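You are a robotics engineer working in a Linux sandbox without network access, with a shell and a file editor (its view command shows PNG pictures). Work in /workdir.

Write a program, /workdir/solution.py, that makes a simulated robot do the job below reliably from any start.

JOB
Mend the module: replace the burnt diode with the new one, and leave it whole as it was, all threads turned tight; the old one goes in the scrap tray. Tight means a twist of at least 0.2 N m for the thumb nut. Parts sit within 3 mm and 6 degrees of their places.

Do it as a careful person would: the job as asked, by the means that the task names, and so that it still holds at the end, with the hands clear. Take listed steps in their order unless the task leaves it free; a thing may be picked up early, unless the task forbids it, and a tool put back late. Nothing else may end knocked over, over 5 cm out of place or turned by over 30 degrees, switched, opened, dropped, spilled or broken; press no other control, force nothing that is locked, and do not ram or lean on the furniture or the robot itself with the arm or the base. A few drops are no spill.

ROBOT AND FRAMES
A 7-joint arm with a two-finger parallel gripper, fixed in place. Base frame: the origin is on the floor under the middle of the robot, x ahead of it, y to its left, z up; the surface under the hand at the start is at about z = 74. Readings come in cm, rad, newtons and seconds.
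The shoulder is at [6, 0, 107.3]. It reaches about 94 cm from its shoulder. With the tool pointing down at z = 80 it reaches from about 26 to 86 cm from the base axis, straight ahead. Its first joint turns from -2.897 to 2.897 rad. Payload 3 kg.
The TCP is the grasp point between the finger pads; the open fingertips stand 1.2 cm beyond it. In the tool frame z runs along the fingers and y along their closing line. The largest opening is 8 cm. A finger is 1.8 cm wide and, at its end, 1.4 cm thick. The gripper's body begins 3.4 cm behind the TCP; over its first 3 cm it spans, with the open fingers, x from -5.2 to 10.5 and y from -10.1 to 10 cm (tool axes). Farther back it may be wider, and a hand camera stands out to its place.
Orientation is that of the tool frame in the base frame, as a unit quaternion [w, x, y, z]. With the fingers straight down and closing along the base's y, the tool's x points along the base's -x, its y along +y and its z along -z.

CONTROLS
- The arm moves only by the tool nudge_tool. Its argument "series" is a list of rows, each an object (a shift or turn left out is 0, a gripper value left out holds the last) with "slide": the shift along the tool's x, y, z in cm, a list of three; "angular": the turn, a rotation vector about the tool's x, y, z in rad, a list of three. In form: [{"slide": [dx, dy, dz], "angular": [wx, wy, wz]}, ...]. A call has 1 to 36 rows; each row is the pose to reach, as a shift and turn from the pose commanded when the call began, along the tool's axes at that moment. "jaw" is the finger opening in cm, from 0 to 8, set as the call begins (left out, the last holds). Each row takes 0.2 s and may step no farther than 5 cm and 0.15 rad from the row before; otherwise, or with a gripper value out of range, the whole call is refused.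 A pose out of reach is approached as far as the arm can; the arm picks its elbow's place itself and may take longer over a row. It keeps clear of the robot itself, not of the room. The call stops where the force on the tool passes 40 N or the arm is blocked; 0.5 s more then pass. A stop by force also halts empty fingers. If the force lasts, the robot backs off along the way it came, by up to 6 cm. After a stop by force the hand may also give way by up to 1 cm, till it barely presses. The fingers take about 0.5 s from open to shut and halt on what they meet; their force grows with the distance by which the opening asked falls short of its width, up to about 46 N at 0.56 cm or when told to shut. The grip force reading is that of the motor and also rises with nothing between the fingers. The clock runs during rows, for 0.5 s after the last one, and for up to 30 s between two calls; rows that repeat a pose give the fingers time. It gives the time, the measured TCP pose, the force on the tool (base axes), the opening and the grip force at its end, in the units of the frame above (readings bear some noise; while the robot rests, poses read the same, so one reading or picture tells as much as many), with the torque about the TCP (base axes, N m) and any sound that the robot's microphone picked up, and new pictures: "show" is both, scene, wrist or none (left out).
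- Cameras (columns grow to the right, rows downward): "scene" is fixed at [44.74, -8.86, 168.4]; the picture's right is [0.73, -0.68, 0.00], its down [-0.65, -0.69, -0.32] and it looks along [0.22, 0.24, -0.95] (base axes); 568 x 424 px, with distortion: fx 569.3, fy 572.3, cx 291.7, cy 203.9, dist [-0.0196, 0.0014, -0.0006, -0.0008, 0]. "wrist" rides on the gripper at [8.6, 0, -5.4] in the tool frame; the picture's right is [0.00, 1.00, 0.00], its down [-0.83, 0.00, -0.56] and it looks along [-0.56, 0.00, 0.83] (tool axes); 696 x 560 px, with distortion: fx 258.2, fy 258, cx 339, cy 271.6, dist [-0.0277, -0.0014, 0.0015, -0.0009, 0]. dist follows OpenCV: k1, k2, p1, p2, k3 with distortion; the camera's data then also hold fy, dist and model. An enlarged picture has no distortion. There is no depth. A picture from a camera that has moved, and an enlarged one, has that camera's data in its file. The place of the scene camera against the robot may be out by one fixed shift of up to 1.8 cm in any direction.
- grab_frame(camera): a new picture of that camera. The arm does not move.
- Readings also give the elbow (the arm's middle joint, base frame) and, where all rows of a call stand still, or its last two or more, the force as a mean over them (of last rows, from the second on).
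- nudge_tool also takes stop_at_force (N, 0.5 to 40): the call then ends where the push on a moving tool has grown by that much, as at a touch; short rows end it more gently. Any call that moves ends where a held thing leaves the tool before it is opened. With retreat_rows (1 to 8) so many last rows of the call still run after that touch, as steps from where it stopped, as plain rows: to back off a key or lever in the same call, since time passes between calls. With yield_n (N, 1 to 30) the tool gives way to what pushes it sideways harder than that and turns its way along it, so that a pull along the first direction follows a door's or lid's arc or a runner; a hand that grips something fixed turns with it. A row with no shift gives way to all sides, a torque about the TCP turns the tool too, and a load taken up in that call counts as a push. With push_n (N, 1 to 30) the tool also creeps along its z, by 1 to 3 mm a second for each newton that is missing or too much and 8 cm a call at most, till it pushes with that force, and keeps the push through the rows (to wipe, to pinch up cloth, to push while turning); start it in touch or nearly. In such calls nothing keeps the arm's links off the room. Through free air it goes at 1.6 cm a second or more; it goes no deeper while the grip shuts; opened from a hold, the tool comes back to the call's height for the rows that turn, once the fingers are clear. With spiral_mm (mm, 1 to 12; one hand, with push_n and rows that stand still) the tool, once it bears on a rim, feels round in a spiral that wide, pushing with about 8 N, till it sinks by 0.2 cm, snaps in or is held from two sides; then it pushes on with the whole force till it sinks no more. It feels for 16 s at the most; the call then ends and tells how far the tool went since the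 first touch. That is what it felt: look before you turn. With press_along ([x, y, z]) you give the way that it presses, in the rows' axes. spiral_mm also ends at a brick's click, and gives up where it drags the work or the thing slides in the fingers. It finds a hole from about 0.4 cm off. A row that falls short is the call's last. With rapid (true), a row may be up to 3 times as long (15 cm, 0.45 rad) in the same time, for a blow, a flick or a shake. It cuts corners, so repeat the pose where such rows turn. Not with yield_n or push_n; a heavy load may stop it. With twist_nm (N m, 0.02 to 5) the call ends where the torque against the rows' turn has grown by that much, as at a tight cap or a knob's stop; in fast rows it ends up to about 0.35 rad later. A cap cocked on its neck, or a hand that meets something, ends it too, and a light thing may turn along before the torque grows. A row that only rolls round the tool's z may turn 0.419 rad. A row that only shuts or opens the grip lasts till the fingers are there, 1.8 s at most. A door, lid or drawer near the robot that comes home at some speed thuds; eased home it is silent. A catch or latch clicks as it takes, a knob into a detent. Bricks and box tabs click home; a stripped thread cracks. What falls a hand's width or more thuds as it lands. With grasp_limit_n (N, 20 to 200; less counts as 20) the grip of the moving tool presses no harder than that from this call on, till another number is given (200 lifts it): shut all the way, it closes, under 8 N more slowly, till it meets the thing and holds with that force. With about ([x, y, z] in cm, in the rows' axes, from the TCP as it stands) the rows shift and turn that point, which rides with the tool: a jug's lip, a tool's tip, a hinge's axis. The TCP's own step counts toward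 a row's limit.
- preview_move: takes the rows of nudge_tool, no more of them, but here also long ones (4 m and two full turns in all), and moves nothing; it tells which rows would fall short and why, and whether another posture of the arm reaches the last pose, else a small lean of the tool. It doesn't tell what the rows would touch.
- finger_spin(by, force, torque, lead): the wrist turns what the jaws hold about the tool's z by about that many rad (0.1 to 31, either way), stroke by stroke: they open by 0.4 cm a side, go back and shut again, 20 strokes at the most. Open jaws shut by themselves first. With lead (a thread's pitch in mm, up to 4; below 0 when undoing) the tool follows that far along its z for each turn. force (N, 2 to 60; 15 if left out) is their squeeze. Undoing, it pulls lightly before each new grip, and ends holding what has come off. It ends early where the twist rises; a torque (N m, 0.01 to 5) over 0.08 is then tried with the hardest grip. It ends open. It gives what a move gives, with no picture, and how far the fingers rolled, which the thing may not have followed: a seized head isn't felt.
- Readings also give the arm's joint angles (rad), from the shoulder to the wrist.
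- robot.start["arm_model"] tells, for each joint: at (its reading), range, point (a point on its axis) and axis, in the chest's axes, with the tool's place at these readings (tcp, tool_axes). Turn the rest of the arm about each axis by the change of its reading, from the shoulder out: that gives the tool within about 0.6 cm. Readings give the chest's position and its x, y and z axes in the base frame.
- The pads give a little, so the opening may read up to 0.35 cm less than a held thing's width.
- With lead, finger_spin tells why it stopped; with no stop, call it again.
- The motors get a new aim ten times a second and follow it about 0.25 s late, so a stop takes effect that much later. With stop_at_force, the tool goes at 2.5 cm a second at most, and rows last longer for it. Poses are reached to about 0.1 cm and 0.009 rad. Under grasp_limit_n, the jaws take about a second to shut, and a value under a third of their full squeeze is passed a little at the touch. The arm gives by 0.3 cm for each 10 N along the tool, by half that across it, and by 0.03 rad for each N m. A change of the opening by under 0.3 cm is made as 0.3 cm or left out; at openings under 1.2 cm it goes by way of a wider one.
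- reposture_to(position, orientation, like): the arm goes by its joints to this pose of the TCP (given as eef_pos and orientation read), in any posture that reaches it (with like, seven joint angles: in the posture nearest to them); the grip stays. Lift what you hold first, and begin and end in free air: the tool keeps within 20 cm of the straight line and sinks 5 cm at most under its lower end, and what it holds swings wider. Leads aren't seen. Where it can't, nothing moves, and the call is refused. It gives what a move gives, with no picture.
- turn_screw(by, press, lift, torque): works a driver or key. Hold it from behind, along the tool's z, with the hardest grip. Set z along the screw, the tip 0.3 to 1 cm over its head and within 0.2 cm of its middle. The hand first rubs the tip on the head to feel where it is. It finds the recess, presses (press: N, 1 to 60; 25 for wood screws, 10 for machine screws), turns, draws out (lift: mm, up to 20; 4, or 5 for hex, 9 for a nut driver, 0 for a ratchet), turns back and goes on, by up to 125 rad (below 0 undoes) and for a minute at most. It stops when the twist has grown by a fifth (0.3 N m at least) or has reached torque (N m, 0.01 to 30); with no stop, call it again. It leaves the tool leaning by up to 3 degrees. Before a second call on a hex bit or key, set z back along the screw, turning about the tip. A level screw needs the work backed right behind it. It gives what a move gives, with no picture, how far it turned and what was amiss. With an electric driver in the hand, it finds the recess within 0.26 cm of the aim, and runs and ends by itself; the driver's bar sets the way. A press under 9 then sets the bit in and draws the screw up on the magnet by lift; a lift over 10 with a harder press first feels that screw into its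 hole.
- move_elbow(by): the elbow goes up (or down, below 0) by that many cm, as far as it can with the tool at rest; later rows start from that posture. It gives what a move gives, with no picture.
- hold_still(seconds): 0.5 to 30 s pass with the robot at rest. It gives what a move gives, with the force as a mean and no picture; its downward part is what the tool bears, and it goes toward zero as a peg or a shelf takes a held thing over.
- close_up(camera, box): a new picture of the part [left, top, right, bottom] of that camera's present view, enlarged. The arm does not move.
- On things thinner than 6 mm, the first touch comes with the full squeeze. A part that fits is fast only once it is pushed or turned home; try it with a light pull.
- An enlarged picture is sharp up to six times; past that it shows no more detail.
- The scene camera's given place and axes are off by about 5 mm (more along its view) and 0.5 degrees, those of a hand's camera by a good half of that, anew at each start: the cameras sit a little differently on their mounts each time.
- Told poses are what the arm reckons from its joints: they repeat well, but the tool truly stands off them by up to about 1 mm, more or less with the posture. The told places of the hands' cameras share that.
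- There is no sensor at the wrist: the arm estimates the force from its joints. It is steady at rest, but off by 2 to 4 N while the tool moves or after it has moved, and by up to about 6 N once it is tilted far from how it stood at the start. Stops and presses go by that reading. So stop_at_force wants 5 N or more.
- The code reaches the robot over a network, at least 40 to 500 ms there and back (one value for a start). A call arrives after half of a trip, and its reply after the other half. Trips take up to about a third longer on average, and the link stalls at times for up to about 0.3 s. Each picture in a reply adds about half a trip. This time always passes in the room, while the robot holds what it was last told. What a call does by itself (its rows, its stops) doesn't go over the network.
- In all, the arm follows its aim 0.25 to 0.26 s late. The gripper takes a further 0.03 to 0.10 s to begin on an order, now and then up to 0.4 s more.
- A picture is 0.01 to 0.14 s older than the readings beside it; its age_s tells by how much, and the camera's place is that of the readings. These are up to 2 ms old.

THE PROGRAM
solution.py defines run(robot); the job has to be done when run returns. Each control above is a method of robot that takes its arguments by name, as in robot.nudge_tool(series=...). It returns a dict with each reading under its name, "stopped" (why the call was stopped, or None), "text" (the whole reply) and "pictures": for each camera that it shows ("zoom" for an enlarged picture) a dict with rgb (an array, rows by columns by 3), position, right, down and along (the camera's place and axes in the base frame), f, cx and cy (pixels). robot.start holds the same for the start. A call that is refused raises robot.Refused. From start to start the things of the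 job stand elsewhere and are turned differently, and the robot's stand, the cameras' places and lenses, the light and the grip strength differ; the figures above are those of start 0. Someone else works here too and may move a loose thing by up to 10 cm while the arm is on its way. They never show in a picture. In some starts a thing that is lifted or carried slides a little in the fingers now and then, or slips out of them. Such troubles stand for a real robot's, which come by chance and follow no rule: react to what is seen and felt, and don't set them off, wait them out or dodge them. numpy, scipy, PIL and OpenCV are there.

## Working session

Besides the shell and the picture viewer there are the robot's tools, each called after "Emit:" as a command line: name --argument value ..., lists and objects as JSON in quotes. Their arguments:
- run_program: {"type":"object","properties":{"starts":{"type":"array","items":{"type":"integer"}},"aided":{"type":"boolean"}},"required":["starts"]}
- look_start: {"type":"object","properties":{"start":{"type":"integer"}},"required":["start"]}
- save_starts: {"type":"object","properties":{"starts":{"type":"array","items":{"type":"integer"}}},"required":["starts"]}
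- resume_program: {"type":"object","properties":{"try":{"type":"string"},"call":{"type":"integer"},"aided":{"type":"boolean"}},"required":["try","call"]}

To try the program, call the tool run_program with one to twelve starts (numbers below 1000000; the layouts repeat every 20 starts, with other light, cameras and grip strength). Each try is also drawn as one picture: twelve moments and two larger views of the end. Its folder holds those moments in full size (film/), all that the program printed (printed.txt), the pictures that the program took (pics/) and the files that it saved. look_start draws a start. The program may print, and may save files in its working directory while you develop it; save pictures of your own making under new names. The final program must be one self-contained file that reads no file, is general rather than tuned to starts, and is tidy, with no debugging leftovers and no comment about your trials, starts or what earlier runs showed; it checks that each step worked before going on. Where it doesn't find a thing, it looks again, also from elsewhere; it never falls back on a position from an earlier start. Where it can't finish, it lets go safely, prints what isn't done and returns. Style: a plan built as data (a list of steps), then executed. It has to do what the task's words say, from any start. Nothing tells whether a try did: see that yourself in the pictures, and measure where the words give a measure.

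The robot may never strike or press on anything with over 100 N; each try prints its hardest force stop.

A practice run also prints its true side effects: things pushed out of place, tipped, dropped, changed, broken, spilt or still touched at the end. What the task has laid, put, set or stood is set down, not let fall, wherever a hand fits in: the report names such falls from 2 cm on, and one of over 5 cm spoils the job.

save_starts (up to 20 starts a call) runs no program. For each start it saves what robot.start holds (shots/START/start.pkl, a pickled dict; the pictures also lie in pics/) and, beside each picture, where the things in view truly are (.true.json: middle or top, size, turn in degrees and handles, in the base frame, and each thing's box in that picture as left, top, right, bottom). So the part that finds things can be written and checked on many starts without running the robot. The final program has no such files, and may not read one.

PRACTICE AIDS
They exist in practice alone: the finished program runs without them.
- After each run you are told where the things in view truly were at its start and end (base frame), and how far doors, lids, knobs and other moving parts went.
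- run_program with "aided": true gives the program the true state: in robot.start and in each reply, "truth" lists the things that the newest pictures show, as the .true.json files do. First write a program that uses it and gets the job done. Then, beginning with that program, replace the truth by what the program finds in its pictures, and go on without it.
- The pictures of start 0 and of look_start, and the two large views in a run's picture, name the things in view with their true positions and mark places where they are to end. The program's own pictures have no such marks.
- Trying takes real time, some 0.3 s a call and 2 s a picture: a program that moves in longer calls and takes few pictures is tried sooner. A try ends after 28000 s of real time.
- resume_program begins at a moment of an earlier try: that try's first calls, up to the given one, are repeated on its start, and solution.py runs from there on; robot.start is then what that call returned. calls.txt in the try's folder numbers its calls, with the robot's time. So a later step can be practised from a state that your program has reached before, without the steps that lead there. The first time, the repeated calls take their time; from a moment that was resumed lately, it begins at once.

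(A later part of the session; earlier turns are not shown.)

```bash
cd /workdir && cat src/g_job.py
```

```text
# ---------------------------------------------------------------------------------------------
# The work
# ---------------------------------------------------------------------------------------------

STROKE = 4.6
STROKE_ADVANCE = THREAD_PITCH * STROKE / (2 * np.pi)
NUT_WIDTH, NUT_SQUEEZE = NUT.lines[0].width, 2.3
NUT_OPENING = NUT_WIDTH + FINGER_PLAY
TIGHT, TIGHTENING_TORQUE = 0.2, 0.4             # N m
LIFTING_LEAD = 3.0                              # mm a turn; more than the pitch, to draw a freed nut clear
EASING_TURN = 1.5                               # back on to the thread, for a nut that binds at its end
LIGHT_PUSHES = ({"push_n": 8}, {"push_n": 8, "spiral_mm": 3})
FIRM_PUSHES = ({"push_n": 24, "spiral_mm": 3},)
DRAG_PRESS = 0.2                                # about 5 N
HEAVIEST_LOAD = 7.5                             # N; more than any part weighs, less than the module


class Job:
    """Each step takes up from whatever state it finds, and ends with an empty hand."""

    def __init__(self, robot):
        self.arm = Arm(robot)
        self.bench = Bench(self.arm)
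        self.eyes = Eyes(robot, self.bench)
        self.module = self.bench.module

    # ----- picking and placing

    def lose(self, thing, way=(0, 0, 0)):
        """Note that a thing is not where it was thought to be, and which way it may have gone."""
        thing.put(shift(*way) @ thing.frame)
        thing.known = False

    def reach_for(self, thing, grip):
        """Bring the open fingers down round a thing."""
        self.bench.travel(grip.approach, grip.opening)
        if self.arm.feel_down(grip.tool, up=upward(grip.tool)) > 0.3:
            self.lose(thing)
            raise Trouble(f"the fingers met something on their way to the {thing.name}")

    def seize(self, thing, grip):
        """Shut the fingers on a thing and lift it clear."""
        self.arm.set_jaw(0)
        if abs(self.arm.opening - grip.width + 0.08) > 0.3:
            self.lose(thing)
            self.let_go(grip.opening)
            raise Trouble(f"the fingers missed the {thing.name}")
        miss = (inverse(grip.tool) @ self.arm.frame)[:3, 3] * (1, 0, 1)
        thing.put(self.arm.frame @ inverse(grip.hold @ shift(*miss)), self.arm)
        self.arm.carrying = True
        self.lift()

    def lift(self):
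        """Raise what is held clear of its surroundings, unless the module comes up with it."""
        thing, start = self.bench.held, self.arm.aim
        room = self.bench.room([start], self.arm.opening, margin=0.5)[0]
        self.arm.follow(eased(self.arm.line_to(shift(z=np.clip(1.2 - room, 2, 8)) @ start), step=0.6))
        if self.arm.halted or self.arm.load > HEAVIEST_LOAD:
            self.arm.feel_down(start)
            self.lose(thing)
            self.let_go(min(self.arm.opening + FINGER_PLAY, 8))
            raise Trouble(f"the {thing.name} is stuck")

    def let_go(self, opening):
        self.arm.set_jaw(opening)
        self.arm.move(shift(*HOVER * upward(self.arm.aim)) @ self.arm.aim, step=1.0)

    def drag(self, thing, tool, way):
        """Draw a thing along under the shut fingertips."""
        self.bench.travel(shift(z=HOVER) @ tool, 0)
        self.arm.feel_down(tool, beyond=0.5)
        self.arm.move(shift(z=-DRAG_PRESS) @ self.arm.aim)
        self.lose(thing, way)
        thing.misses = ()
        self.arm.move(shift(*way) @ self.arm.aim, step=0.4)
        self.arm.move(shift(z=HOVER) @ self.arm.aim)

    def look_closely(self, thing, places):
        """Learn just how a thing lies, from where it will be gripped. Tells whether it lies about as it did."""
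        if thing.base is self.module:
            self.eyes.inspect()
            return True
        before, grip = thing.frame, self.bench.plan_grip(thing, places)
        drag = self.bench.plan_drag(thing, grip)
        if drag:
            self.drag(thing, *drag)
        elif grip:
            self.bench.travel(grip.approach, min(grip.opening + 2, 8))
            self.eyes.check(thing)
        self.locate(thing)
        return not drag and gap(before, thing.frame)[0] < 0.5

    def pick(self, thing, places=None):
        self.locate(thing)
        if not any(self.look_closely(thing, places) for _ in range(5)):
            raise Trouble(f"the {thing.name} does not stay in one place")
        grip = self.bench.plan_grip(thing, places)
        if grip is None:
            self.lose(thing)
            raise Trouble(f"the fingers can't get at the {thing.name}")
        thing.misses += (grip.width,)
        self.reach_for(thing, grip)
        self.seize(thing, grip)
        thing.misses = ()

    def hover(self, thing, places, height):
        """Hold a thing so high over the best of some places. Gives that place, or None if none suits its hold."""
        for _ in range(3):
            goal, before = self.bench.choose(thing, places), thing.local
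            if goal is None:
                return None
            self.bench.travel(shift(z=height) @ goal @ inverse(thing.local))
            if not self.eyes.check_in_hand(thing):
                raise Trouble(f"the {thing.name} has turned in the fingers")
            if gap(before, thing.local)[1] < 0.05:
                break
        return goal

    def bring(self, thing, places, height):
        """Fetch a thing to above one of some places, changing grip on the way where that is needed."""
        for _ in range(8):
            if not self.bench.held:
                self.locate(thing)
                if places.base is self.module and thing.base is None:
                    self.eyes.inspect()
                self.pick(thing, places)
            goal = self.hover(thing, places, height)
            if goal is not None:
                return goal
            if not (may_pivot(thing.kind, inverse(thing.local)) and self.pivot(thing)):
                self.set_down(thing, self.bench.stopovers(thing, places))
        raise Trouble(f"no grip on the {thing.name} suits its place")

    def lower(self, thing, goal):
        """Sink a held thing on to a place till it bears. Gives how far above the place it has stopped."""
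        return self.arm.feel_down(goal @ inverse(thing.local), beyond=0.7)

    def stand(self, thing, goal):
        """Bring a held thing to bear on the level place under it."""
        if self.lower(thing, goal) > 0.6:
            raise Trouble(f"something is in the way under the {thing.name}")

    def leave(self, thing, goal):
        """Let go of a thing that bears on a place. If it tips from there, it has to be looked for."""
        opening, rest = thing.kind.opening(inverse(thing.local)), self.bench.settled(thing, [goal])[0]
        thing.put(rest)
        thing.known = gap(rest, goal)[1] < 0.1 and not (thing.kind.on_pins and tilt_of(rest) < 0.1)
        self.let_go(opening)

    def pivot(self, diode):
        """Stand a diode on its pins and turn the loosened fingers upright round it, if there is a place for that."""
        line = diode.kind.lines[0]
        hold = min(holds_of(diode.kind, [0.0], [line]), key=lambda hold: gap(hold, inverse(diode.local))[1])
        goal = self.hover(diode, self.bench.footings(diode, hold), HOVER - 1)
        if goal is None:
            return False
        self.stand(diode, goal)
        diode.put(goal)
        diode.known = False
        self.arm.set_jaw(line.width + 0.45)
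        self.arm.move(goal @ hold, step=0.5)
        self.seize(diode, Grip(goal @ hold, hold, line.width, line.width + FINGER_PLAY))
        return True

    def set_down(self, thing, places):
        goal = self.hover(thing, places, HOVER - 1)
        if goal is None:
            raise Trouble(f"the {thing.name} can't be set down as it is held")
        self.stand(thing, goal)
        self.leave(thing, goal)
        self.locate(thing)

    def put_aside(self, thing):
        if not self.bench.held:
            self.pick(thing)
        self.set_down(thing, self.bench.parking(thing))

    def clear_box_of(self, part):
        """If a part has fallen on the box, put it aside."""
        self.locate(part)
        points = placed(inverse(self.module.frame) @ part.frame, surface(part.kind.bounds, 0.5))
        if part.base is None and (np.abs(points) < BOX_BASE[1])[:, :2].all(1).any():
            self.put_aside(part)

    def seat(self, part, places, height, pushes):
        """Fetch a part and lower it on to the module. While it stops short, try one push after the other."""
        self.clear_box_of(part)
        goal = self.bring(part, places, height)
        self.eyes.confirm_module()

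        def left():
            return part.frame[2, 3] - goal[2, 3]

        self.lower(part, goal)
        for push in pushes:
            if left() > 0.15:
                self.arm.press_down(**push)
        if part.kind in (LID, SINK):
            self.lower(part, shift(z=-left()) @ part.frame)
        if abs(left()) > 0.22:
            self.eyes.check_in_hand(part)
        if abs(left()) > 0.22:
            raise Trouble(f"the {part.name} does not go home")

    # ----- nuts

    def over_stud(self, nut, roll):
        return upright_tool(nut.middle + GRIP_DEPTH * UP, roll)

    def swing_back(self, nut, angle):
        """Roll the open fingers round a nut, ready for the next stroke."""
        self.arm.stroke(angle, nut.middle + GRIP_DEPTH * UP, NUT_OPENING)
        self.arm.trim()

    def turn(self, nut, angle, squeeze=NUT_SQUEEZE):
        """One stroke on a nut; an angle below 0 undoes it."""
        nut.local = shift(z=-STROKE_ADVANCE * angle / STROKE) @ nut.local
        self.arm.stroke(angle, nut.middle + GRIP_DEPTH * UP, squeeze)
        if abs(self.arm.opening - NUT_WIDTH) > 0.3:
            self.lose(nut)
            raise Trouble(f"the fingers missed the {nut.name}")

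    def unscrew(self, nut):
        self.eyes.inspect()
        hold = holds_of(NUT, [0.0])[0]
        self.reach_for(nut, Grip(self.over_stud(nut, STROKE / 2), hold, NUT_WIDTH, NUT_OPENING))
        squeeze = 0
        while nut.local[2, 3] + STROKE_ADVANCE < NUT_FREE:
            self.turn(nut, -STROKE, squeeze)
            self.swing_back(nut, STROKE)
            squeeze = NUT_SQUEEZE
        for _ in range(6):
            self.arm.move(self.over_stud(nut, STROKE / 2))
            if self.arm.spin_off(by=-5.4, force=30, lead=-LIFTING_LEAD):
                self.seize(nut, Grip(self.arm.frame, hold, NUT_WIDTH, NUT_OPENING))
                return
            self.arm.move(self.over_stud(nut, STROKE / 2 - EASING_TURN))
            self.turn(nut, EASING_TURN)
            self.arm.set_jaw(NUT_OPENING)
        raise Trouble(f"the {nut.name} does not come off")

    def start_thread(self, nut):
        """Set a nut on its stud and give it the first stroke, about its own axis."""
        free = shift(z=NUT_FREE - NUT_SEAT) @ nut.seat
        places = Places(self.module, np.array([free @ spin(turn) for turn in NUT.twins]),
                        most_lean=0.15, best_roll=0.3 - STROKE / 2)
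        self.seat(nut, places, 2.0, LIGHT_PUSHES)
        self.module.put(shift(*(nut.frame - self.module.frame @ free)[:2, 3]) @ self.module.frame)
        tool, axis = self.arm.aim, nut.middle
        angle = STROKE / 2 - posture(tool)[2]
        shares = np.linspace(0, 1, int(angle / 0.14) + 2)[1:]
        self.arm.follow([shift(z=-0.08 - STROKE_ADVANCE * share) @ turn_about(axis, -angle * share * UP) @ tool
                         for share in shares])
        nut.put(self.module.frame @ shift(z=-STROKE_ADVANCE * angle / STROKE) @ free, self.module)
        self.arm.set_jaw(NUT_OPENING)
        self.arm.move(self.over_stud(nut, STROKE / 2))

    def run_down(self, nut):
        """Turn a started nut down and tight."""
        while nut.local[2, 3] - STROKE_ADVANCE > NUT_SEAT:
            self.swing_back(nut, -STROKE)
            self.turn(nut, STROKE)
        self.swing_back(nut, -STROKE)
        nut.local = nut.seat
        for _ in range(5):
            self.arm.move(self.over_stud(nut, -STROKE / 2))
            twist = self.arm.spin_tight(TIGHTENING_TORQUE, by=12, force=50, lead=10 * THREAD_PITCH)
            if twist > TIGHT:
                print(f"  tight at {twist:.2f} N m")
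                self.let_go(NUT_OPENING)
                return
        raise Trouble(f"the {nut.name} does not come tight")

    # ----- the steps of the plan

    def survey(self):
        self.eyes.survey()

    def locate(self, thing):
        if not thing.known:
            self.eyes.find(thing)

    def take_off_nut(self, nut):
        self.locate(nut)
        if nut.base is self.module:
            self.unscrew(nut)
        self.put_aside(nut)

    def read_sink(self):
        sink = self.bench["heat sink"]
        sink.mount(self.module, shift(z=SINK_SEAT))
        if not self.eyes.sits_right(sink):
            self.lose(sink)
            self.locate(sink)

    def read_diodes(self):
        self.eyes.read_diodes()

    def scrap(self, diode):
        tray = self.bench["scrap tray"]
        lies = [spin(turn) @ diode.kind.resting(rest) for turn in np.arange(8) * np.pi / 4 for rest in diode.kind.rests]
        for _ in range(5):
            self.locate(tray)
            self.locate(diode)
            if diode.base is None and (np.abs(placed(inverse(tray.frame), diode.middle)) < TRAY.bounds[1]).all():
                return
            before = tray.frame
            goal = self.bring(diode, Places(tray, shift(z=TRAY_FLOOR) @ np.array(lies)), HOVER + 1)
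            tray.known = self.eyes.spot_large(tray, [self.eyes.wide()])
            if tray.known and gap(before, tray.frame)[0] < 1.5:
                self.stand(diode, goal)
                self.leave(diode, goal)
                diode.known = False
        raise Trouble(f"the {diode.name} is not in the tray")

    def verify(self, part):
        if not self.eyes.sits_right(part):
            self.lose(part)
            raise Trouble(f"the {part.name} does not sit right")

    def fit(self, part, pushes):
        self.seat(part, Places(self.module, part.seat[None], most_lean=0.25), STUD_TOP + 2.5 - part.seat[2, 3], pushes)
        opening = part.kind.opening(inverse(part.local))
        part.mount(self.module, part.seat)
        self.let_go(opening)
        self.verify(part)

    def screw_on(self, nut):
        self.locate(nut)
        if nut.base is self.module:
            self.take_off_nut(nut)
        self.start_thread(nut)
        self.run_down(nut)
        self.verify(nut)

    def withdraw(self):
        point = self.arm.aim[:3, 3] * (0.8, 0.8, 0) + (TABLE + 25) * UP
        self.bench.travel(upright_tool(point, np.clip(self.arm.roll, -2, 2)))

    # ----- after a trouble

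    def lay_down(self, thing):
        """Lower a thing on to a free spot however it sits in the fingers."""
        spots, _ = self.bench.free_spots(thing, yaw_of(inverse(self.module.frame) @ thing.frame))
        for spot in self.module.frame @ spots[:1]:
            self.bench.travel(shift(*spot[:3, 3] + 7 * UP - thing.middle) @ self.arm.aim)
        self.arm.feel_down(shift(z=TABLE + 1.3 - self.arm.aim[2, 3]) @ self.arm.aim)

    def recover(self, may_hold_on):
        """Get back into free air, with an empty hand or with a part that is seen to be well held."""
        thing = self.bench.held
        self.bench.draw_anew()
        if self.arm.carrying:
            self.lift()
            if may_hold_on and self.eyes.check_in_hand(thing):
                self.eyes.inspect()
                return
            if attempt(self.put_aside, thing, troubles=Trouble):
                return
        if self.arm.carrying:
            self.lay_down(thing)
        if self.bench.held:
            self.lose(thing)
        self.let_go(min(self.arm.opening + FINGER_PLAY, 8))


@dataclass
class Step:
    words: str
    action: object
    thing: str = None
    settings: tuple = ()


PLAN = [
    Step("survey the table", Job.survey),
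    Step("find the scrap tray", Job.locate, "scrap tray"),
    Step("find the new diode", Job.locate, "new diode"),
    Step("take off the first thumb nut", Job.take_off_nut, "first nut"),
    Step("take off the second thumb nut", Job.take_off_nut, "second nut"),
    Step("take off the lid", Job.put_aside, "lid"),
    Step("look at the heat sink", Job.read_sink),
    Step("take off the heat sink", Job.put_aside, "heat sink"),
    Step("look at the diodes", Job.read_diodes),
    Step("put the burnt diode in the scrap tray", Job.scrap, "burnt diode"),
    Step("plug in the new diode", Job.fit, "new diode", (FIRM_PUSHES,)),
    Step("put the heat sink back", Job.fit, "heat sink", (LIGHT_PUSHES,)),
    Step("put the lid back", Job.fit, "lid", (LIGHT_PUSHES,)),
    Step("screw the second thumb nut on tight", Job.screw_on, "second nut"),
    Step("screw the first thumb nut on tight", Job.screw_on, "first nut"),
]
ATTEMPTS = 9


def attempt(action, *arguments, troubles):
    """Tells whether an action went through; prints why if it did not."""
    try:
        action(*arguments)
    except troubles as trouble:
        print(f"  trouble: {trouble}")
        return False
    return True


def carry_out(job, step, troubles):
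    things = [job.bench[step.thing]] if step.thing else []
    for count in range(ATTEMPTS):
        if attempt(step.action, job, *things, *step.settings, troubles=troubles):
            return True
        if not any(attempt(job.recover, count % 3 < 2 and not again, troubles=troubles) for again in range(ATTEMPTS)):
            break
    return False


def run(robot):
    job = Job(robot)
    troubles = (Trouble, robot.Refused, ValueError, IndexError)  # the last two: sums on a picture that shows nothing
    for index, step in enumerate(PLAN):
        print(step.words)
        if not carry_out(job, step, troubles):
            print("Not done: " + "; ".join(later.words for later in PLAN[index:]))
            break
    else:
        print("The module is mended.")
    attempt(job.withdraw, troubles=troubles)
```

```bash
cd /workdir && sed -n 105,215p src/e_bench.py
```

```text
        return level_poses(raised) @ tilts @ lying

    def oddness(self, kind, frames):
        """How unlikely it is that a thing lies in each of many poses: tilted, or sunk into the ground."""
        points = carried(frames, corners(kind.bounds))
        ground = self.at(points)
        tilt = np.arccos(np.clip(np.abs(frames[:, 2, :3]).max(1), 0, 1))
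        sunk = (np.minimum(ground, TABLE + BACK_SHEET[1, 2]) - points[..., 2]).max(1)
        return 0.08 * tilt * (1 + (np.ptp(ground, axis=1) < 0.1)) + np.interp(sunk, (0.1, 0.5, 3), (0, 0.08, 2))


def holds_of(kind, leans, lines=None):
    """Tool poses, in a thing's frame, at which the fingers shut on it."""
    return np.array([pose(line.height * UP, (line.roll, 0, 0)) @ tool_at([0, 0, 0, line.angle + side, 0, 0])
                     @ pose(turn=(0, lean, 0)) @ shift(z=-GRIP_DEPTH)
                     for line in lines or kind.lines for side in (-np.pi / 2, np.pi / 2)
                     for lean in leans if abs(lean) <= line.leans])


def may_pivot(kind, holds):
    """Whether a thing so held can stand on its pins between the fingers while they turn upright."""
    return kind.on_pins & (np.abs(holds[..., 1, 1]) > 0.9) & (lean_of(holds) > 0.12) & (lean_of(holds) < MOST_LEAN)


class Bench:
    def __init__(self, arm):
        kinds = {"module": MODULE, "lid": LID, "heat sink": SINK, "first nut": NUT, "second nut": NUT,
                 "new diode": DIODE, "burnt diode": BURNT_DIODE, "sound diode": DIODE, "other sound diode": DIODE,
                 "scrap tray": TRAY, "holder": HOLDER, "leaflet": LEAFLET}
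        self.arm = arm
        self.things = {name: Thing(name, kind) for name, kind in kinds.items()}
        self.module = self["module"]
        self.overviews = []
        self.lots = np.random.default_rng(0).permutation(3000)

    def __getitem__(self, name):
        return self.things[name]

    @property
    def held(self):
        return next((thing for thing in self.things.values() if thing.base is self.arm), None)

    def standing(self, *but):
        """The things whose places are known, except these and what is in the hand."""
        return [thing for thing in self.things.values()
                if thing.known and thing.base is not self.arm and thing not in but]

    def mounted(self):
        return [thing for thing in self.standing() if thing.base is self.module]

    def note(self, thing, frame):
        """Record where a loose thing was found. On the axis of its seat it counts as a part of the module."""
        last = frame if thing.local is None else thing.frame
        twins = thing.kind.twins if frame[2, 2] > 0.99 else [0.0]
        thing.put(min((frame @ spin(turn) for turn in twins), key=lambda twin: gap(twin, last)[1]))
        if thing.seat is not None:
            off = inverse(self.module.frame @ thing.seat) @ thing.frame
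            turned = tilt_of(off) if thing.kind is NUT else length(turn_of(off))
            if length(off[:2, 3]) < 0.25 and off[2, 3] < 0.9 and turned < 0.12:
                thing.put(self.module.frame @ thing.seat @ shift(z=max(off[2, 3], 0)), self.module)

    def assembly(self, *but):
        """The shape of the module with the parts that are on it."""
        parts = [(part.kind.shape, part.local) for part in self.mounted() if part not in but]
        return joined([(MODULE.shape, np.eye(4)), *parts])

    def covers(self, points):
        """Which points lie over the part of the table on which the work goes on."""
        local = placed(inverse(self.module.frame), points)
        return ((local > WORK_SPACE[0]) & (local < WORK_SPACE[1]))[..., :2].all(-1)

    def trespass(self, points):
        """How far points lie towards the table's ends and near corners, where a turning hand may meet furniture."""
        x, y, _ = placed(inverse(self.module.frame), points).T
        return np.maximum(np.maximum(np.abs(x) - 35, np.minimum(np.abs(x) - 15, -16 - y)), 0)

    def open_ground(self, points):
        """Which points lie where a loose thing is worth looking for: about in reach, and not on the leaflet."""
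        leaflet = Relief(thing for thing in self.standing() if thing.kind is LEAFLET)
        return self.covers(points) & (length(points[:, :2] - SHOULDER[:2], axis=1) < 98) & (leaflet.at(points) == TABLE)

    def room(self, tools, opening, margin):
        """How far the hand, with what it holds, could sink from each pose."""
        points = hand_points(opening)
        if self.held:
            points = np.vstack([points, placed(self.held.local, surface(self.held.kind.bounds, 1.0))])
        return Relief(self.standing(), margin).room(np.array(tools), points)

    def travel(self, target, opening=8.0):
        """Go to a pose. Long ways are gone with the wrist bent, lest it turn over. An empty hand is opened so far."""
        far = np.greater(gap(self.arm.aim, target), (6, 0.3)).any()
        for tool in (*straightened(self.arm.aim), *straightened(target), target) if far else (target,):
            self._cross(tool, opening)

    def _cross(self, target, opening):
        """Go round the robot and over whatever stands on the way. If held up, go back."""
        jaw, clearance, pace = ({}, 2.8, 2.0) if self.held else ({"jaw": opening}, 1.0, 3.0)
        start, end = self.arm.line_to(target)
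        stances = np.linspace(start, end, 60)
        bearings = np.linspace(bearing(start), bearing(end), len(stances))
        radii = length(stances[:, :2] - SHOULDER[:2], axis=1)
        radii = np.maximum(radii, min(radii[0], radii[-1], 42))
        stances[:, :2] = SHOULDER[:2] + np.transpose(radii * [np.cos(bearings), np.sin(bearings)])
        room = self.room([tool_at(stance) for stance in stances], max([self.arm.opening, *jaw.values()]), margin=1.3)
        way = np.linspace(0, length((end - start)[:2]) + 10 * length((end - start)[3:]), len(stances))
        needed = stances[:, 2] + np.maximum(min(clearance, 1.0 + way[-1]) - room, 0)
        stances[:, 2] = (needed - 0.6 * np.abs(way[:, None] - way)).max(1)
        legs = [np.array([start, stances[0]]), stances, np.array([stances[-1], end])]
        rows = flat(eased(leg, pace) for leg in legs if length(leg[-1] - leg[0]) > 0.01) + [target]
        if not self.arm.follow(rows, **jaw) and np.greater(gap(self.arm.frame, target), (0.5, 0.05)).any():
            self.arm.retrace([tool_at(start), *rows])
```

```bash
cd /workdir && cat src/f_eyes.py
```

```text
# ---------------------------------------------------------------------------------------------
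# Looking for things
# ---------------------------------------------------------------------------------------------

ENOUGH_EDGES = 0.5
PLAIN_EDGES = 0.7                               # so many that the colours need not be asked
ENOUGH_COLOUR = 0.5
ENOUGH_LIKENESS = 0.25
ENOUGH_PROOF = 1.0                              # edges and likeness together


class Eyes:
    """Takes the camera to where it can see, and keeps the bench up to date with what it sees."""

    def __init__(self, robot, bench):
        self.robot, self.bench, self.arm, self.module = robot, bench, bench.arm, bench.module
        self.lens = View(robot.start["pictures"]["wrist"])
        self.on_tool = inverse(self.arm.frame) @ self.lens.told
        self.mounting = np.eye(4)
        self.white = {camera: guess_white(picture["rgb"]) for camera, picture in robot.start["pictures"].items()}

    def _view(self, picture, but=None):
        hiders = [(self.arm.frame, box) for box in (PALM, *finger_boxes(self.arm.opening))]
        if self.bench.held not in (None, but):
            hiders.append((self.bench.held.frame, grown(self.bench.held.kind.bounds, 0.2)))
        return View(picture, self.white["wrist"], self.mounting, hiders)

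    def scene(self):
        return View(self.robot.grab_frame(camera="scene")["pictures"]["scene"], self.white["scene"])

    def wide(self):
        return self._view(self.robot.grab_frame(camera="wrist")["pictures"]["wrist"])

    def close(self, points, but=None):
        """An enlarged wrist picture that takes in some points."""
        pixels = self.lens.pixels(placed(inverse(self.arm.frame @ self.on_tool @ self.mounting), points))
        low, high = (np.clip(pick(pixels, 0), 0, self.lens.size) for pick in (np.min, np.max))
        size = self.lens.size * np.clip(((high - low) / self.lens.size).max(), 1 / 6, 0.9)
        corner = np.clip((low + high - size) / 2, 0, self.lens.size - size)
        box = [int(value) for value in (*corner, *corner + size)]
        return self._view(self.robot.close_up(camera="wrist", box=box)["pictures"]["zoom"], but)

    def close_to(self, thing, margin):
        return self.close(placed(thing.frame, corners(grown(thing.kind.bounds, margin))), thing)

    def hiders(self, *but):
        return [(thing.frame, box) for thing in self.bench.standing(*but) for box in thing.kind.shape.boxes]

    # ----- the module and its surroundings

    def _module_in(self, view):
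        seeds = blobs(view, MODULE, TABLE + 3) + blobs(view, NUT, TABLE + 6)
        seeds = [seed for index, seed in enumerate(seeds) if length(seed - SHOULDER) < 105
                 and all(length((seed - other)[:2]) > 4 for other in seeds[:index])]
        found = [search_colours([view], MODULE.shape, (*seed[:2], TABLE, 0), (7, 7, 0, np.pi / 2)) for seed in seeds]
        return max(found, key=lambda pair: pair[1], default=(None, 0.0))

    def _set_module(self, frame):
        """Of the module's two like poses, take the one nearer its last, or else facing away from the robot."""
        ahead = frame[:3, 3] - SHOULDER if self.module.local is None else self.module.frame[:3, 1]
        self.module.put(frame if frame[:3, 1] @ ahead > 0 else frame @ spin(np.pi))

    def find_module(self):
        """Look from here, then from high over the place that the scene camera is aimed at."""
        overhead = View(self.robot.start["pictures"]["scene"])
        vantage = 0.8 * overhead.on_level(overhead.centre, TABLE) * (1, 1, 0) + (TABLE + 32) * UP
        for roll in (None, 0.8, -0.8, -2.3, 2.3):
            if roll is not None:
                self.bench.travel(upright_tool(vantage, roll))
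            frame, score = max(map(self._module_in, (self.scene(), self.wide())), key=lambda pair: pair[1])
            if score < ENOUGH_COLOUR:
                continue
            self._set_module(frame)
            self.bench.travel(self.over_box(22, -np.pi / 2))
            view = self.wide()
            frame, score = search_colours([view], MODULE.shape, (*frame[:3, 3], yaw_of(frame)), (4, 4, 0, 0.15))
            if score > ENOUGH_COLOUR * (0.7 if self.bench.held else 1):
                self._set_module(frame)
                self._measure_white(view)
                return
        raise Trouble("the module is not to be seen")

    def _measure_white(self, view):
        pixels = view.project(placed(self.module.frame, MODULE.shape.patches[0][1]))
        column, row = np.rint(pixels[view.colour_at("pale", pixels) > 0]).astype(int).T
        self.white["wrist"] = np.percentile(view.picture["rgb"][row, column], 70, axis=0)

    def over_box(self, height, turn=0.0):
        """Above the box, facing along it or turned from that."""
        point = placed(self.module.frame, (0, 0, height))
        tools = np.array([tool_at([*point, yaw_of(self.module.frame) + side, 0, 0]) for side in (0, np.pi)])
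        return turn_about(point, turn * UP) @ tools[np.abs(posture(tools)[2]).argmin()]

    def look_round(self):
        """Look from above the box in all directions, and calibrate by it. Gives the wide pictures."""
        wide, close = [], []
        for roll in np.linspace(2.3, -2.3, 4):
            self.bench.travel(upright_tool(placed(self.module.frame, (0, 0, 20)), roll))
            wide.append(self.wide())
            close.append(self.close(placed(self.module.frame, corners(grown(BOX_SPACE, 1.0)))))
        self._calibrate(close)
        return wide

    def _calibrate(self, close):
        """Learn from close pictures of the closed box just where it is and how the wrist camera sits."""
        lid = self.bench["lid"]
        seats = np.array([shift(z=LID_SEAT) @ spin(turn) for turn in (0, np.pi)])
        lid.mount(self.module, seats[colour_score(close, LID.shape, self.module.frame @ seats).argmax()])
        for name, stud in zip(("first nut", "second nut"), STUDS):
            self.bench[name].mount(self.module, shift(stud, 0, NUT_SEAT))
        self.bench.travel(self.over_box(12))
        close = [*close, self.close(placed(self.module.frame, corners(BOX_SPACE)))]
        shape = self.bench.assembly()
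        guess, _ = fit_pose(close, shape, self.module.frame, (1.3, 1.3, 0, 0, 0, 0.02))
        numbers, share = fit_edges(
            [(view, shape, lambda n, told=view.told: inverse(nudged(told, n[:6])) @ nudged(guess, n[6:]))
             for view in close], (0.45, 0.45, 0.45, 0.009, 0.009, 0.009, 0.6, 0.6, 0, 0, 0, 0.025))
        if share < ENOUGH_EDGES:
            raise Trouble("the box does not look as a closed box should")
        self.mounting = nudged(np.eye(4), numbers)
        self.module.put(nudged(guess, numbers[6:]))

    def survey(self):
        """Find the module and map what stands round it."""
        self.find_module()
        self.map_table([View(view.picture, self.white["wrist"], self.mounting, view.hiders)
                        for view in self.look_round()])

    def map_table(self, views):
        """Note the bare table and the large things in wide pictures, and where the new diode seems to be."""
        self.bench.overviews = views
        behind = (*placed(self.module.frame, (0, 24, 0)), yaw_of(self.module.frame))
        frame, score = search_colours(views, LEAFLET.shape, behind, (18, 18, 0, 0.5), trials=5000)
        if score > ENOUGH_COLOUR / 2:
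            self.bench["leaflet"].put(frame)
        for name in ("scrap tray", "holder"):
            self.spot_large(self.bench[name], views)
        diode = self.bench["new diode"]
        if diode.local is None:
            spots = flat(self.spots(diode, view) for view in views)
            votes = [sum(length(spot - other) < 1.5 for other in spots) + 6 * self._alone(spot, views)
                     for spot in spots]
            if spots:
                diode.local = shift(*spots[np.argmax(votes)][:2], TABLE)

    def _alone(self, spot, views):
        """1 where there is table all round a spot, less where there is not."""
        around = spot * (1, 1, 0) + np.array([point for point, *_ in ring(2.5, TABLE, 16)])
        return np.max([view.colour_at("table", view.project(around)) for view in views], 0).mean()

    def spot_large(self, thing, views):
        """Find the tray or the holder in wide pictures by its colour. Tells whether it was found."""
        found = [search_colours([view], thing.kind.shape, (*spot[:2], TABLE, 0), (3, 3, 0, np.pi / 2))
                 for view in views for spot in self.spots(thing, view)]
        frame, score = max(found, key=lambda pair: pair[1], default=(None, 0.0))
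        if score > ENOUGH_COLOUR:
            thing.put(frame)
        return score > ENOUGH_COLOUR

    def spots(self, thing, view):
        """Points in reach where a picture has a thing's colour and no other thing accounts for it."""
        others = self.bench.standing(thing)
        relief, spots = Relief(others), []
        for foot in blobs(view, thing.kind, TABLE):
            ray = np.linspace(view.eye, foot, 1000)
            spot = ray[np.argmax(ray[:, 2] < relief.at(ray) + max(thing.kind.middle, 0.1))]
            if not any(length((spot - other.middle)[:2]) < 1.6 for other in others if other.kind.lines):
                spots.append(spot)
        spots = np.reshape(spots, (-1, 3))
        return list(spots[self.bench.open_ground(spots)])

    def inspect(self):
        """Look at the box from above and bring the module's pose up to date. Gives the picture."""
        for _ in range(4):
            before = self.module.frame
            self.bench.travel(self.over_box(12))
            view = self.close(placed(before, corners(BOX_SPACE)))
            frame, share = fit_pose([view], self.bench.assembly(), before, (0.7, 0.7, 0, 0, 0, 0.05))
            if share < ENOUGH_EDGES:
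                self.find_module()
                continue
            self.module.put(frame)
            if gap(before, frame)[0] < 0.5:
                return view
        raise Trouble("the box does not look as it should")

    def inspect_twice(self):
        """Pictures of the box from its end and from its side."""
        views = [self.inspect()]
        self.bench.travel(self.over_box(12, -np.pi / 2))
        return views + [self.close(placed(self.module.frame, corners(BOX_SPACE)))]

    def confirm_module(self):
        """With a part in the hand: see that the module still lies where it lay."""
        frame, share = fit_pose([self.wide()], self.bench.assembly(), self.module.frame, (1, 1, 0, 0, 0, 0.05))
        if share < ENOUGH_EDGES / 2 or gap(frame, self.module.frame)[0] > 0.5:
            self.find_module()
            raise Trouble("the module has moved")

    def read_diodes(self):
        """Tell the burnt diode from the sound ones, and which way their stripes point."""
        views = self.inspect_twice()
        seats = np.array([[shift(x, 0, DIODE_SEAT) @ spin(turn) for turn in (0, np.pi)] for x in SOCKETS])
        ways = colour_score(views, BURNT_DIODE.shape, self.module.frame @ seats.reshape(-1, 4, 4)).reshape(-1, 2)
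        top = face(block(1.6, 1.1, 0, 2.7), 2, 1, 0.1)
        burns = np.array([np.mean([view.colour_at("burnt", view.project(placed(self.module.frame @ seat, top))) > 0
                                   for view in views]) for seat in seats[:, 0]])
        order = np.argsort(-burns)
        if burns[order[0]] < 2 * burns[order[1]] + 0.05:
            raise Trouble("no diode stands out as burnt")
        for name, socket in zip(("burnt diode", "sound diode", "other sound diode"), order):
            self.bench[name].mount(self.module, seats[socket, ways[socket].argmax()])
        self.bench["new diode"].seat = seats[order[0], ways[order[1:]].sum(0).argmax()]

    def _fit_seated(self, views, part, guess):
        turns = (0.05, 0.05, 0.0 if part.kind is NUT else 0.05)
        return fit_pose(views, part.kind.shape, guess, (0.3, 0.3, 0.6, *turns), self.hiders(part))

    def sits_right(self, part):
        """Tells whether a part is seen to sit on the module as it should."""
        frame, share = self._fit_seated(self.inspect_twice(), part, part.frame)
        distance, angle = gap(frame, self.module.frame @ part.seat)
        return share > ENOUGH_EDGES and distance < 0.25 and angle < 0.09

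    # ----- loose things

    def _fit_loose(self, views, thing, guess, reach, turn):
        """Fit a thing that lies about so. Gives its pose, the share of edges found and its colour score."""
        kind, upright = thing.kind, tilt_of(guess) < 0.6
        turn = 0.0 if kind is NUT and upright else turn
        spreads, pivot = [(reach, reach, 0, 0, 0, turn)], shift(*placed(guess, (0, 0, kind.middle)))
        if kind.on_pins and upright:
            spreads, pivot = [*spreads, (reach, reach, 0, 0.3, 0, turn)], stood_up(guess)
        frame, share = fit_simplest(views, kind.shape, guess, spreads, self.hiders(thing), pivot)
        return frame, share, colour_score(views, kind.shape, frame[None])[0]

    def check(self, thing):
        """From where the hand is, bring a loose thing's pose up to date. Tells whether it was seen."""
        turn = 0.7 / max(length(thing.kind.bounds[1]), 4)
        frame, share, score = self._fit_loose([self.close_to(thing, 1.0)], thing, thing.frame, 0.7, turn)
        thing.known = share > PLAIN_EDGES or share > ENOUGH_EDGES and score > 0.6 * ENOUGH_COLOUR
        if thing.known:
            thing.put(frame)
        return thing.known

    def check_in_hand(self, thing):
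        """Bring up to date how a thing sits in the fingers. Tells whether that could be seen."""
        pivot = self.arm.frame @ shift(*placed(thing.local, (0, 0, thing.kind.middle)))
        spreads = np.outer((0.12, 0.4, 1), (0.6, 0.1, 0.6, 0.0, 0.2, 0.0 if thing.kind is NUT else 0.04))
        frame, share = fit_simplest([self.close_to(thing, 0.8)], thing.kind.shape, thing.frame, spreads, pivot=pivot)
        if share > ENOUGH_EDGES:
            thing.put(frame, self.arm)
        return share > ENOUGH_EDGES

    def _search_areas(self, thing):
        """Where and how widely to look: where a thing was, where the scene camera shows its like, all round."""
        last = self.module.middle if thing.local is None else thing.middle
        if thing.local is not None:
            yield from ((last, reach) for reach in (4, 8, 13))
        spots = sorted(self.spots(thing, self.scene()), key=lambda spot: length(spot - last))
        yield from ((spot, 5) for spot in spots[:3])
        around = placed(self.module.frame, lattice((-33, -11, 11, 33), (-11, 11), [0.0]))
        yield from ((point, 13) for point in sorted(around, key=lambda point: length(point - last)))

    def _two_views(self, point, height, reach):
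        """Enlarged pictures from two sides of what lies within some reach of a point."""
        views = []
        for turn in (-0.6, 0.9):
            station = self.bench.lookout(point, height, bearing(point) + turn)
            if station is not None:
                self.bench.travel(station)
                views.append(self.close(point + corners(block(2 * reach, 2 * reach, -1.5, 2.0))))
        return views

    def find(self, thing):
        """Search the table for a loose thing."""
        thing.known = False
        size = length(thing.kind.bounds[1, :2])
        for point, reach in self._search_areas(thing):
            point = np.array([*point[:2], TABLE + 1])
            views = self._two_views(point, 7 + reach + size / 2, reach + size / 3)
            if not thing.kind.lines:
                if self.spot_large(thing, views):
                    return
                continue
            tried = []
            for frame, score in self._guesses(thing, views, point, reach + 3):
                spot = placed(frame, thing.kind.bounds.mean(0))
                if score > ENOUGH_LIKENESS and all(length(spot - other) > 2 for other in tried):
                    tried.append(spot)
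                    if self._identify(thing, self._two_views(spot, 9, size + 1.3), frame):
                        return
        raise Trouble(f"the {thing.name} is not to be seen")

    def _guesses(self, thing, views, point, reach, starts=()):
        """The likeliest few poses of a thing within reach of a point, each with its score."""
        if not views:
            return []
        kind, others, random = thing.kind, self.bench.standing(thing), np.random.default_rng(0)
        clues, relief = [Clues(view, others) for view in views], Relief(others)
        places = (*point, 0) + random.uniform(-1, 1, (int(600 * reach ** 2), 4)) * (reach, reach, 0, np.pi)
        places[:, 2] = relief.at(places) + 0.8
        hued = np.max([view.colour_at(kind.colour, view.project(places[:, :3])) for view in clues], 0) > 0
        likely = (hued | (kind is LID)) & self.bench.open_ground(places[:, :3])
        places = places[likely][:int(1000 * kind.bounds[1, 0]) + 3000]
        if thing.seat is not None:
            starts = [*starts, *(shift(z=up) @ self.module.frame @ thing.seat for up in (0, 0.3, 0.6))]
        frames = [*starts, *flat(relief.lay(kind, rest, places) for rest in kind.rests if len(places))]
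        if not frames:
            return []

        def score(frames, width, most):
            doubt = relief.oddness(kind, frames) + 0.006 * length(frames[:, :2, 3] - point[:2], axis=1)
            return likeness(clues, kind.shape, frames, width, most) - min(reach / 8, 1) * doubt

        frames = np.vstack(breed(kind, np.array(frames), score)[:, None] @ kind.lookalikes)
        frames = best_apart(kind, frames, score(frames, 0.1, np.inf), 4)
        return list(zip(frames, score(frames, 0.1, np.inf)))

    def _identify(self, thing, views, guess):
        """Tells whether close pictures show a thing about as guessed; if so, notes just how it lies."""
        kind, fits = thing.kind, []
        relief, hiders = Relief(self.bench.standing(thing)), self.hiders(thing)
        if thing.seat is not None:
            frame, share = self._fit_seated(views, thing, self.module.frame @ thing.seat)
            if share > PLAIN_EDGES and length((frame - guess)[:2, 3]) < 3:
                self.bench.note(thing, frame)
                return True
        for frame, score in self._guesses(thing, views, placed(guess, kind.bounds.mean(0)), 1.5, [guess]):
            pivot = shift(*placed(frame, kind.bounds.mean(0)))
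            turn = 0.3 / length(kind.bounds[1, :2])
            frame = plain_nut(frame) if kind is NUT else frame
            free, share = fit_pose(views, kind.shape, frame, (0.2, 0.2, 0.2, 0.1, turn, turn), hiders, pivot)
            level = self.bench.settled(thing, [free])[0]
            if np.less(gap(level, free), (0.8, 0.35)).all():
                level, level_share = fit_pose(views, kind.shape, level, (0.2, 0.2, 0, 0, 0, turn), hiders, pivot)
                free, share = (level, level_share) if level_share > share - 0.06 else (free, share)
            fits.append((1.5 * share + score - relief.oddness(kind, free[None])[0], share, score, free))
        _, share, score, frame = max(fits, key=lambda fit: fit[0], default=(0, 0, 0, None))
        if share < ENOUGH_EDGES or share + score < ENOUGH_PROOF:
            return False
        self.bench.note(thing, frame)
        return True
```

```bash
cd /workdir && cat dev/wrap.py; cat dev/mk.sh; cat dev/ed.py; cat dev/resume.txt; cat dev/st.py; cat dev/show.sh; cat dev/e12.py; ls dev/cache | tail -30
```

```text
# ======================= development wrapper =======================
import sys as _sys, time as _time, pickle as _pickle, traceback as _tb
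np.set_printoptions(precision=2, suppress=True, linewidth=220)
_LOG=[]; _S=dict(clock=0,truth={},pics=0,calls=[],short=[],job=None,n=0)
def log(*a): _LOG.append(f"[{_S['clock']:6.1f} #{_S['n']}] "+' '.join(str(x) for x in a))
def print(*a):
    log('>>>>',*a)
    if str(a[0]).startswith(('  trouble','Not done','The module','CRASH','END')): _S['short'].append(f"{_S['clock']:.0f}s {_S.get('step','')}: "+' '.join(map(str,a)))
    elif not str(a[0]).startswith('  '): _S['step']=str(a[0])[:28]
def _who(k=2):
    f=_sys._getframe(k); out=[]
    while f and len(out)<3:
        if f.f_code.co_name[0]!='<': out.append(f.f_code.co_name)
        f=f.f_back
    return '<'.join(out)
def _six(T): return np.r_[T[:3,3],np.degrees(turn_of(T))]
_fp=fit_pose
def fit_pose(views,shape,guess,spread,hiders=(),pivot=None):
    t=_time.process_time(); T,s=_fp(views,shape,guess,spread,hiders,pivot)
    P=shift(*guess[:3,3]) if pivot is None else pivot
    log('fit',_who(),'pic',[getattr(v,'no',None) for v in views],f'share {s:.2f} change',_six(inverse(P)@T@inverse(guess)@P),f'{_time.process_time()-t:.1f}s'); return T,s
_sc=search_colours
def search_colours(views,shape,place,spread,trials=1000):
    T,s=_sc(views,shape,place,spread,trials)
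    if s>0.3: log('   colours',_who(),[getattr(v,'no',None) for v in views],f'{s:.2f}',_six(T))
    return T,s
_vi=View.__init__
def _vinit(self,picture,*a,**k): _vi(self,picture,*a,**k); self.no=picture.get('no')
View.__init__=_vinit
_NAMES={'module':'upturned module','lid':'diode box lid','first nut':'thumb nut','second nut':'thumb nut','new diode':'diode','holder':'diode holder'}
_put=Thing.put
def _tput(self,frame,base=None):
    _put(self,frame,base); c=placed(frame,(0,0,3.15) if self.name=='module' else self.kind.bounds.mean(0))
    ts=_S['truth'].get(_NAMES.get(self.name,self.name),[]); out=''
    if ts:
        t=min(ts,key=lambda t:length(c-t['centre'])); out=f"err {c-t['centre']} yaw {np.degrees(wrapped(yaw_of(frame)-np.radians(t['yaw']))):.1f} tilt {t['tilt']}"
    log('  put',self.name,_who(),'hand' if base is not None else '',_six(frame),out)
Thing.put=_tput
class _Rec:
    def __init__(s,r):
        s.r=r; s.Refused=r.Refused; s.start=r.start; s.note('start',{},r.start)
    def note(s,name,kw,rep):
        _S['clock']=rep.get('clock',_S['clock'])
        for cam,p in rep.get('pictures',{}).items(): p['no']=_S['pics']; _S['pics']+=1
        if rep.get('truth'):
            _S['truth']={}
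            for t in rep['truth']:
                if 'centre' in t: _S['truth'].setdefault(t['name'],[]).append(t)
        _S['calls'].append((name,kw,{**rep,'pictures':{c:{k:v for k,v in p.items() if k!='rgb'} for c,p in rep.get('pictures',{}).items()}}))
        if name not in('start','grab_frame','close_up'):
            extra=rep['text'].split('chest axes')[-1].split('\n',1)[1:]
            extra=[l for l in ''.join(extra).split('\n') if l and not l.startswith('stops so far')]
            log('    ',name[:6],_who(5),len(kw.get('series',[])),{k:v for k,v in kw.items() if k!='series'},np.array(rep['eef_pos']),'F',rep['wrist_force'],'w',rep['grip_width'],rep['finger_force'],'q7',rep['joint angles'][6],*[e[:110] for e in extra])
            _S['last']=len(_LOG)-1
    def __getattr__(s,name):
        def call(**kw):
            _S['n']+=1
            if _S['n']>1500: raise SystemError('too many calls')
            rep=getattr(s.r,name)(**kw); s.note(name,kw,rep); return rep
        return call
_ord=Arm._order
def _order(self,control,aim=None,**k):
    r=_ord(self,control,aim,**k)
    if aim is not None and length((self.frame-aim)[:3,3])>0.17: _LOG[_S['last']]+=f" MISS {(self.frame-aim)[:3,3]}"
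    return r
Arm._order=_order
_ji=Job.__init__
def _jinit(self,robot): _ji(self,robot); _S['job']=self
Job.__init__=_jinit
class _Again:
    """recorded replies up to a call, then the live robot"""
    def __init__(s,r,run,upto):
        import glob
        s.r=r; s.Refused=r.Refused; s.calls=_pickle.load(open(f'/workdir/runs/{run}/calls.pkl','rb')); s.P=sorted(glob.glob(f'/workdir/runs/{run}/pics/*.png')); s.n=0; s.upto=upto
        s.start=s.full(s.calls[0][2])
    def full(s,rep):
        return {**rep,'pictures':{c:{**p,'rgb':cv2.imread(s.P[p['no']])[...,::-1].copy()} for c,p in rep.get('pictures',{}).items()}}
    def __getattr__(s,name):
        def call(**kw):
            if s.n>=s.upto: return getattr(s.r,name)(**kw)
            s.n+=1; nm,_,rep=s.calls[s.n]; assert nm==name,(s.n,nm,name); return s.full(rep)
        return call
def _resume(live):
    """resume.txt: list of (run, n, first step, last step); picked by the clock"""
    global PLAN
    for run,n,first,last in eval(open('/workdir/dev/resume.txt').read()):
        r=_Again(live,run,0)
        if length(np.subtract([c[2] for c in r.calls[:n+1] if 'eef_pos' in c[2]][-1]['eef_pos'],live.start.get('eef_pos',0)))<0.5: break
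    else: raise SystemError('no such moment')
    s=_pickle.load(open(f'/workdir/dev/cache/{run}_{n}.pkl','rb')); PLAN=PLAN[first:last+1]
    def init(job,robot):
        _jinit(job,robot); job.eyes.white=s['white']; job.eyes.mounting=s['mounting']
        for name,kw,rep in r.calls:
            if 'orientation' in rep: job.arm._read(rep)
            for c,p in rep.get('pictures',{}).items():
                if p['no'] in s['over']: job.bench.overviews.append(job.eyes._view(r.full(rep)['pictures'][c]))
        job.arm._read(live.start); job.arm.aim=job.arm.frame
        for k,(local,base,known,seat) in s['things'].items():
            t=job.bench[k]; t.local,t.known,t.seat=local,known,seat; t.base={'arm':job.arm,'module':job.module,None:None}[base]
        job.arm.carrying=job.bench.held is not None
    Job.__init__=init
    return r
_run=run
def run(robot,folder='.'):
    if robot.start.get('clock',0)>2: robot=_resume(robot)
    try: _run(_Rec(robot))
    except BaseException: print('CRASH',_tb.format_exc()[-900:])
    finally:
        j=_S['job']
        if j: log('mounting',_six(j.eyes.mounting),j.eyes.white)
        print('END',f'cpu {_time.process_time():.0f}s mem {__import__("resource").getrusage(0).ru_maxrss/1024:.0f}')
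        open(folder+'/log.txt','w').write('\n'.join(_LOG)+'\n'); _pickle.dump(_S['calls'],open(folder+'/calls.pkl','wb'))
        _sys.stdout.write('\n'.join(_S['short'])[-2200:]+'\n')
#!/bin/bash
cd /workdir; cat src/*.py $1 dev/wrap.py > solution.py; python -c "import ast;ast.parse(open('solution.py').read())"
def sub(f,a,b):
    f=f if '/' in f else [x for x in __import__('glob').glob('/workdir/src/*.py') if x.split('/')[-1].startswith(f)][0]
    s=open(f).read(); assert s.count(a)==1,(f,s.count(a),a); open(f,'w').write(s.replace(a,b))
def between(f,start,end,new):
    f=f if '/' in f else [x for x in __import__('glob').glob('/workdir/src/*.py') if x.split('/')[-1].startswith(f)][0]
    s=open(f).read(); assert s.count(start)==1,(f,s.count(start),start); i=s.index(start); j=s.index(end,i+1) if end else len(s); open(f,'w').write(s[:i]+new+s[j:])
[('042_start127',143,9,9),('042_start141',313,10,10),('042_start143',322,10,10)]
"""state(run,n): bench of a recorded run after n calls (replayed with that run's own code), in today's classes"""
from rp import *
def _old(run,n):
    f=f'/workdir/dev/cache/{run}_{n}.pkl'; os.makedirs('/workdir/dev/cache',exist_ok=True)
    if not os.path.exists(f):
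        import types; m=types.ModuleType('old'); sys.modules['old']=m; G=m.__dict__; exec(compile(open(f'/workdir/runs/{run}/solution.py').read(),'old','exec'),G)
        try: G['_run'](G['_Rec'](Replay(run,n)))
        except Stop: pass
        j=G['_S']['job']
        pickle.dump(dict(things={k:(t.local,'arm' if t.base is j.arm else t.base and 'module',t.known,t.seat) for k,t in j.bench.things.items()},
            white=j.eyes.white,mounting=j.eyes.mounting,over=[v.no for v in j.bench.overviews]),open(f,'wb'))
    return pickle.load(open(f,'rb'))
def state(run,n):
    s=_old(run,n); r=Replay(run,n); job=Job(r); job.eyes.white=s['white']; job.eyes.mounting=s['mounting']
    def view(no):
        for name,kw,rep in r.calls:
            if 'orientation' in rep: last=rep
            for c,p in rep['pictures'].items():
                if p['no']==no:
                    keep=dict(vars(job.arm)); job.arm._read(last)
                    v=job.eyes._view(r.full(rep)['pictures'][c]); vars(job.arm).update(keep); v.no=no; return v
    for name,kw,rep in r.calls[:n+1]:
        if 'orientation' in rep: job.arm._read(rep); job.arm.aim=job.arm.frame
    job.bench.overviews=[view(k) for k in s['over']]
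    for k,(local,base,known,seat) in s['things'].items():
        t=job.bench[k]; t.local,t.known,t.seat=local,known,seat; t.base={'arm':job.arm,'module':job.module,None:None}[base]
    job.view=view; return job
#!/bin/bash
# show.sh folder from to n
sed -n "/$2/,/$3/p" $( [ -d runs/$1 ] && echo runs/$1 || echo dev/fk/$1 )/log.txt | sed 's/nudge_ _send<//; s/follow<//; s/<attempt//; s/the force on the tool changed by as much as was asked.*/touch/; s/  */ /g' | cut -c1-${5:-200} | awk '/fit check_in_hand/{c++; if(c%3!=1 && SH=="") next} {print}' SH=$SH | head -${4:-80}

# ---- practice only: lets carried things fall
import os as _os, pickle as _pk
_D=dict(rows=None,rng=None,plan=None)
_follow=Arm.follow
def _dfollow(self,tools,**options):
    if self.carrying and _D['rows'] is not None and not options:
        if _D['rows']<len(tools):
            k=_D['rows']; _D['rows']=None
            if k: _follow(self,tools[:k])
            self.carrying=False; log('!!!! DROP',_S['job'].bench.held.name,self.frame[:3,3])
            _follow(self,[self.aim]*2,jaw=min(8,self.opening+1.5)); _follow(self,tools[k:k+2]); raise Trouble('induced drop')
        _D['rows']-=len(tools)
    return _follow(self,tools,**options)
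Arm.follow=_dfollow
_carry=carry_out
def carry_out(job,step,troubles):
    if _D['plan'] is None:
        r=np.random.default_rng(int(abs(job.arm.frame[0,3]*1000+job.eyes.white['wrist'][0]*100)))
        steps=[s.words for s in PLAN if s.thing and s.action is not Job.locate]
        _D['plan']={w:int(r.integers(3,13)) for w in [steps[4],steps[5],steps[r.choice([0,1,2,3,6,7,8,9])]]}
        print('END plan',{k[:22]:v for k,v in _D['plan'].items()})
    _D['rows']=_D['plan'].get(step.words)
    return _carry(job,step,troubles)
028_start127_212.pkl
028_start129_128.pkl
028_start133_144.pkl
028_start134_228.pkl
039_start132_210.pkl
039_start136_494.pkl
042_start127_143.pkl
042_start140_299.pkl
042_start141_313.pkl
042_start142_243.pkl
042_start143_322.pkl
042_start146_309.pkl
050_start173_272.pkl
050_start178_389.pkl
```

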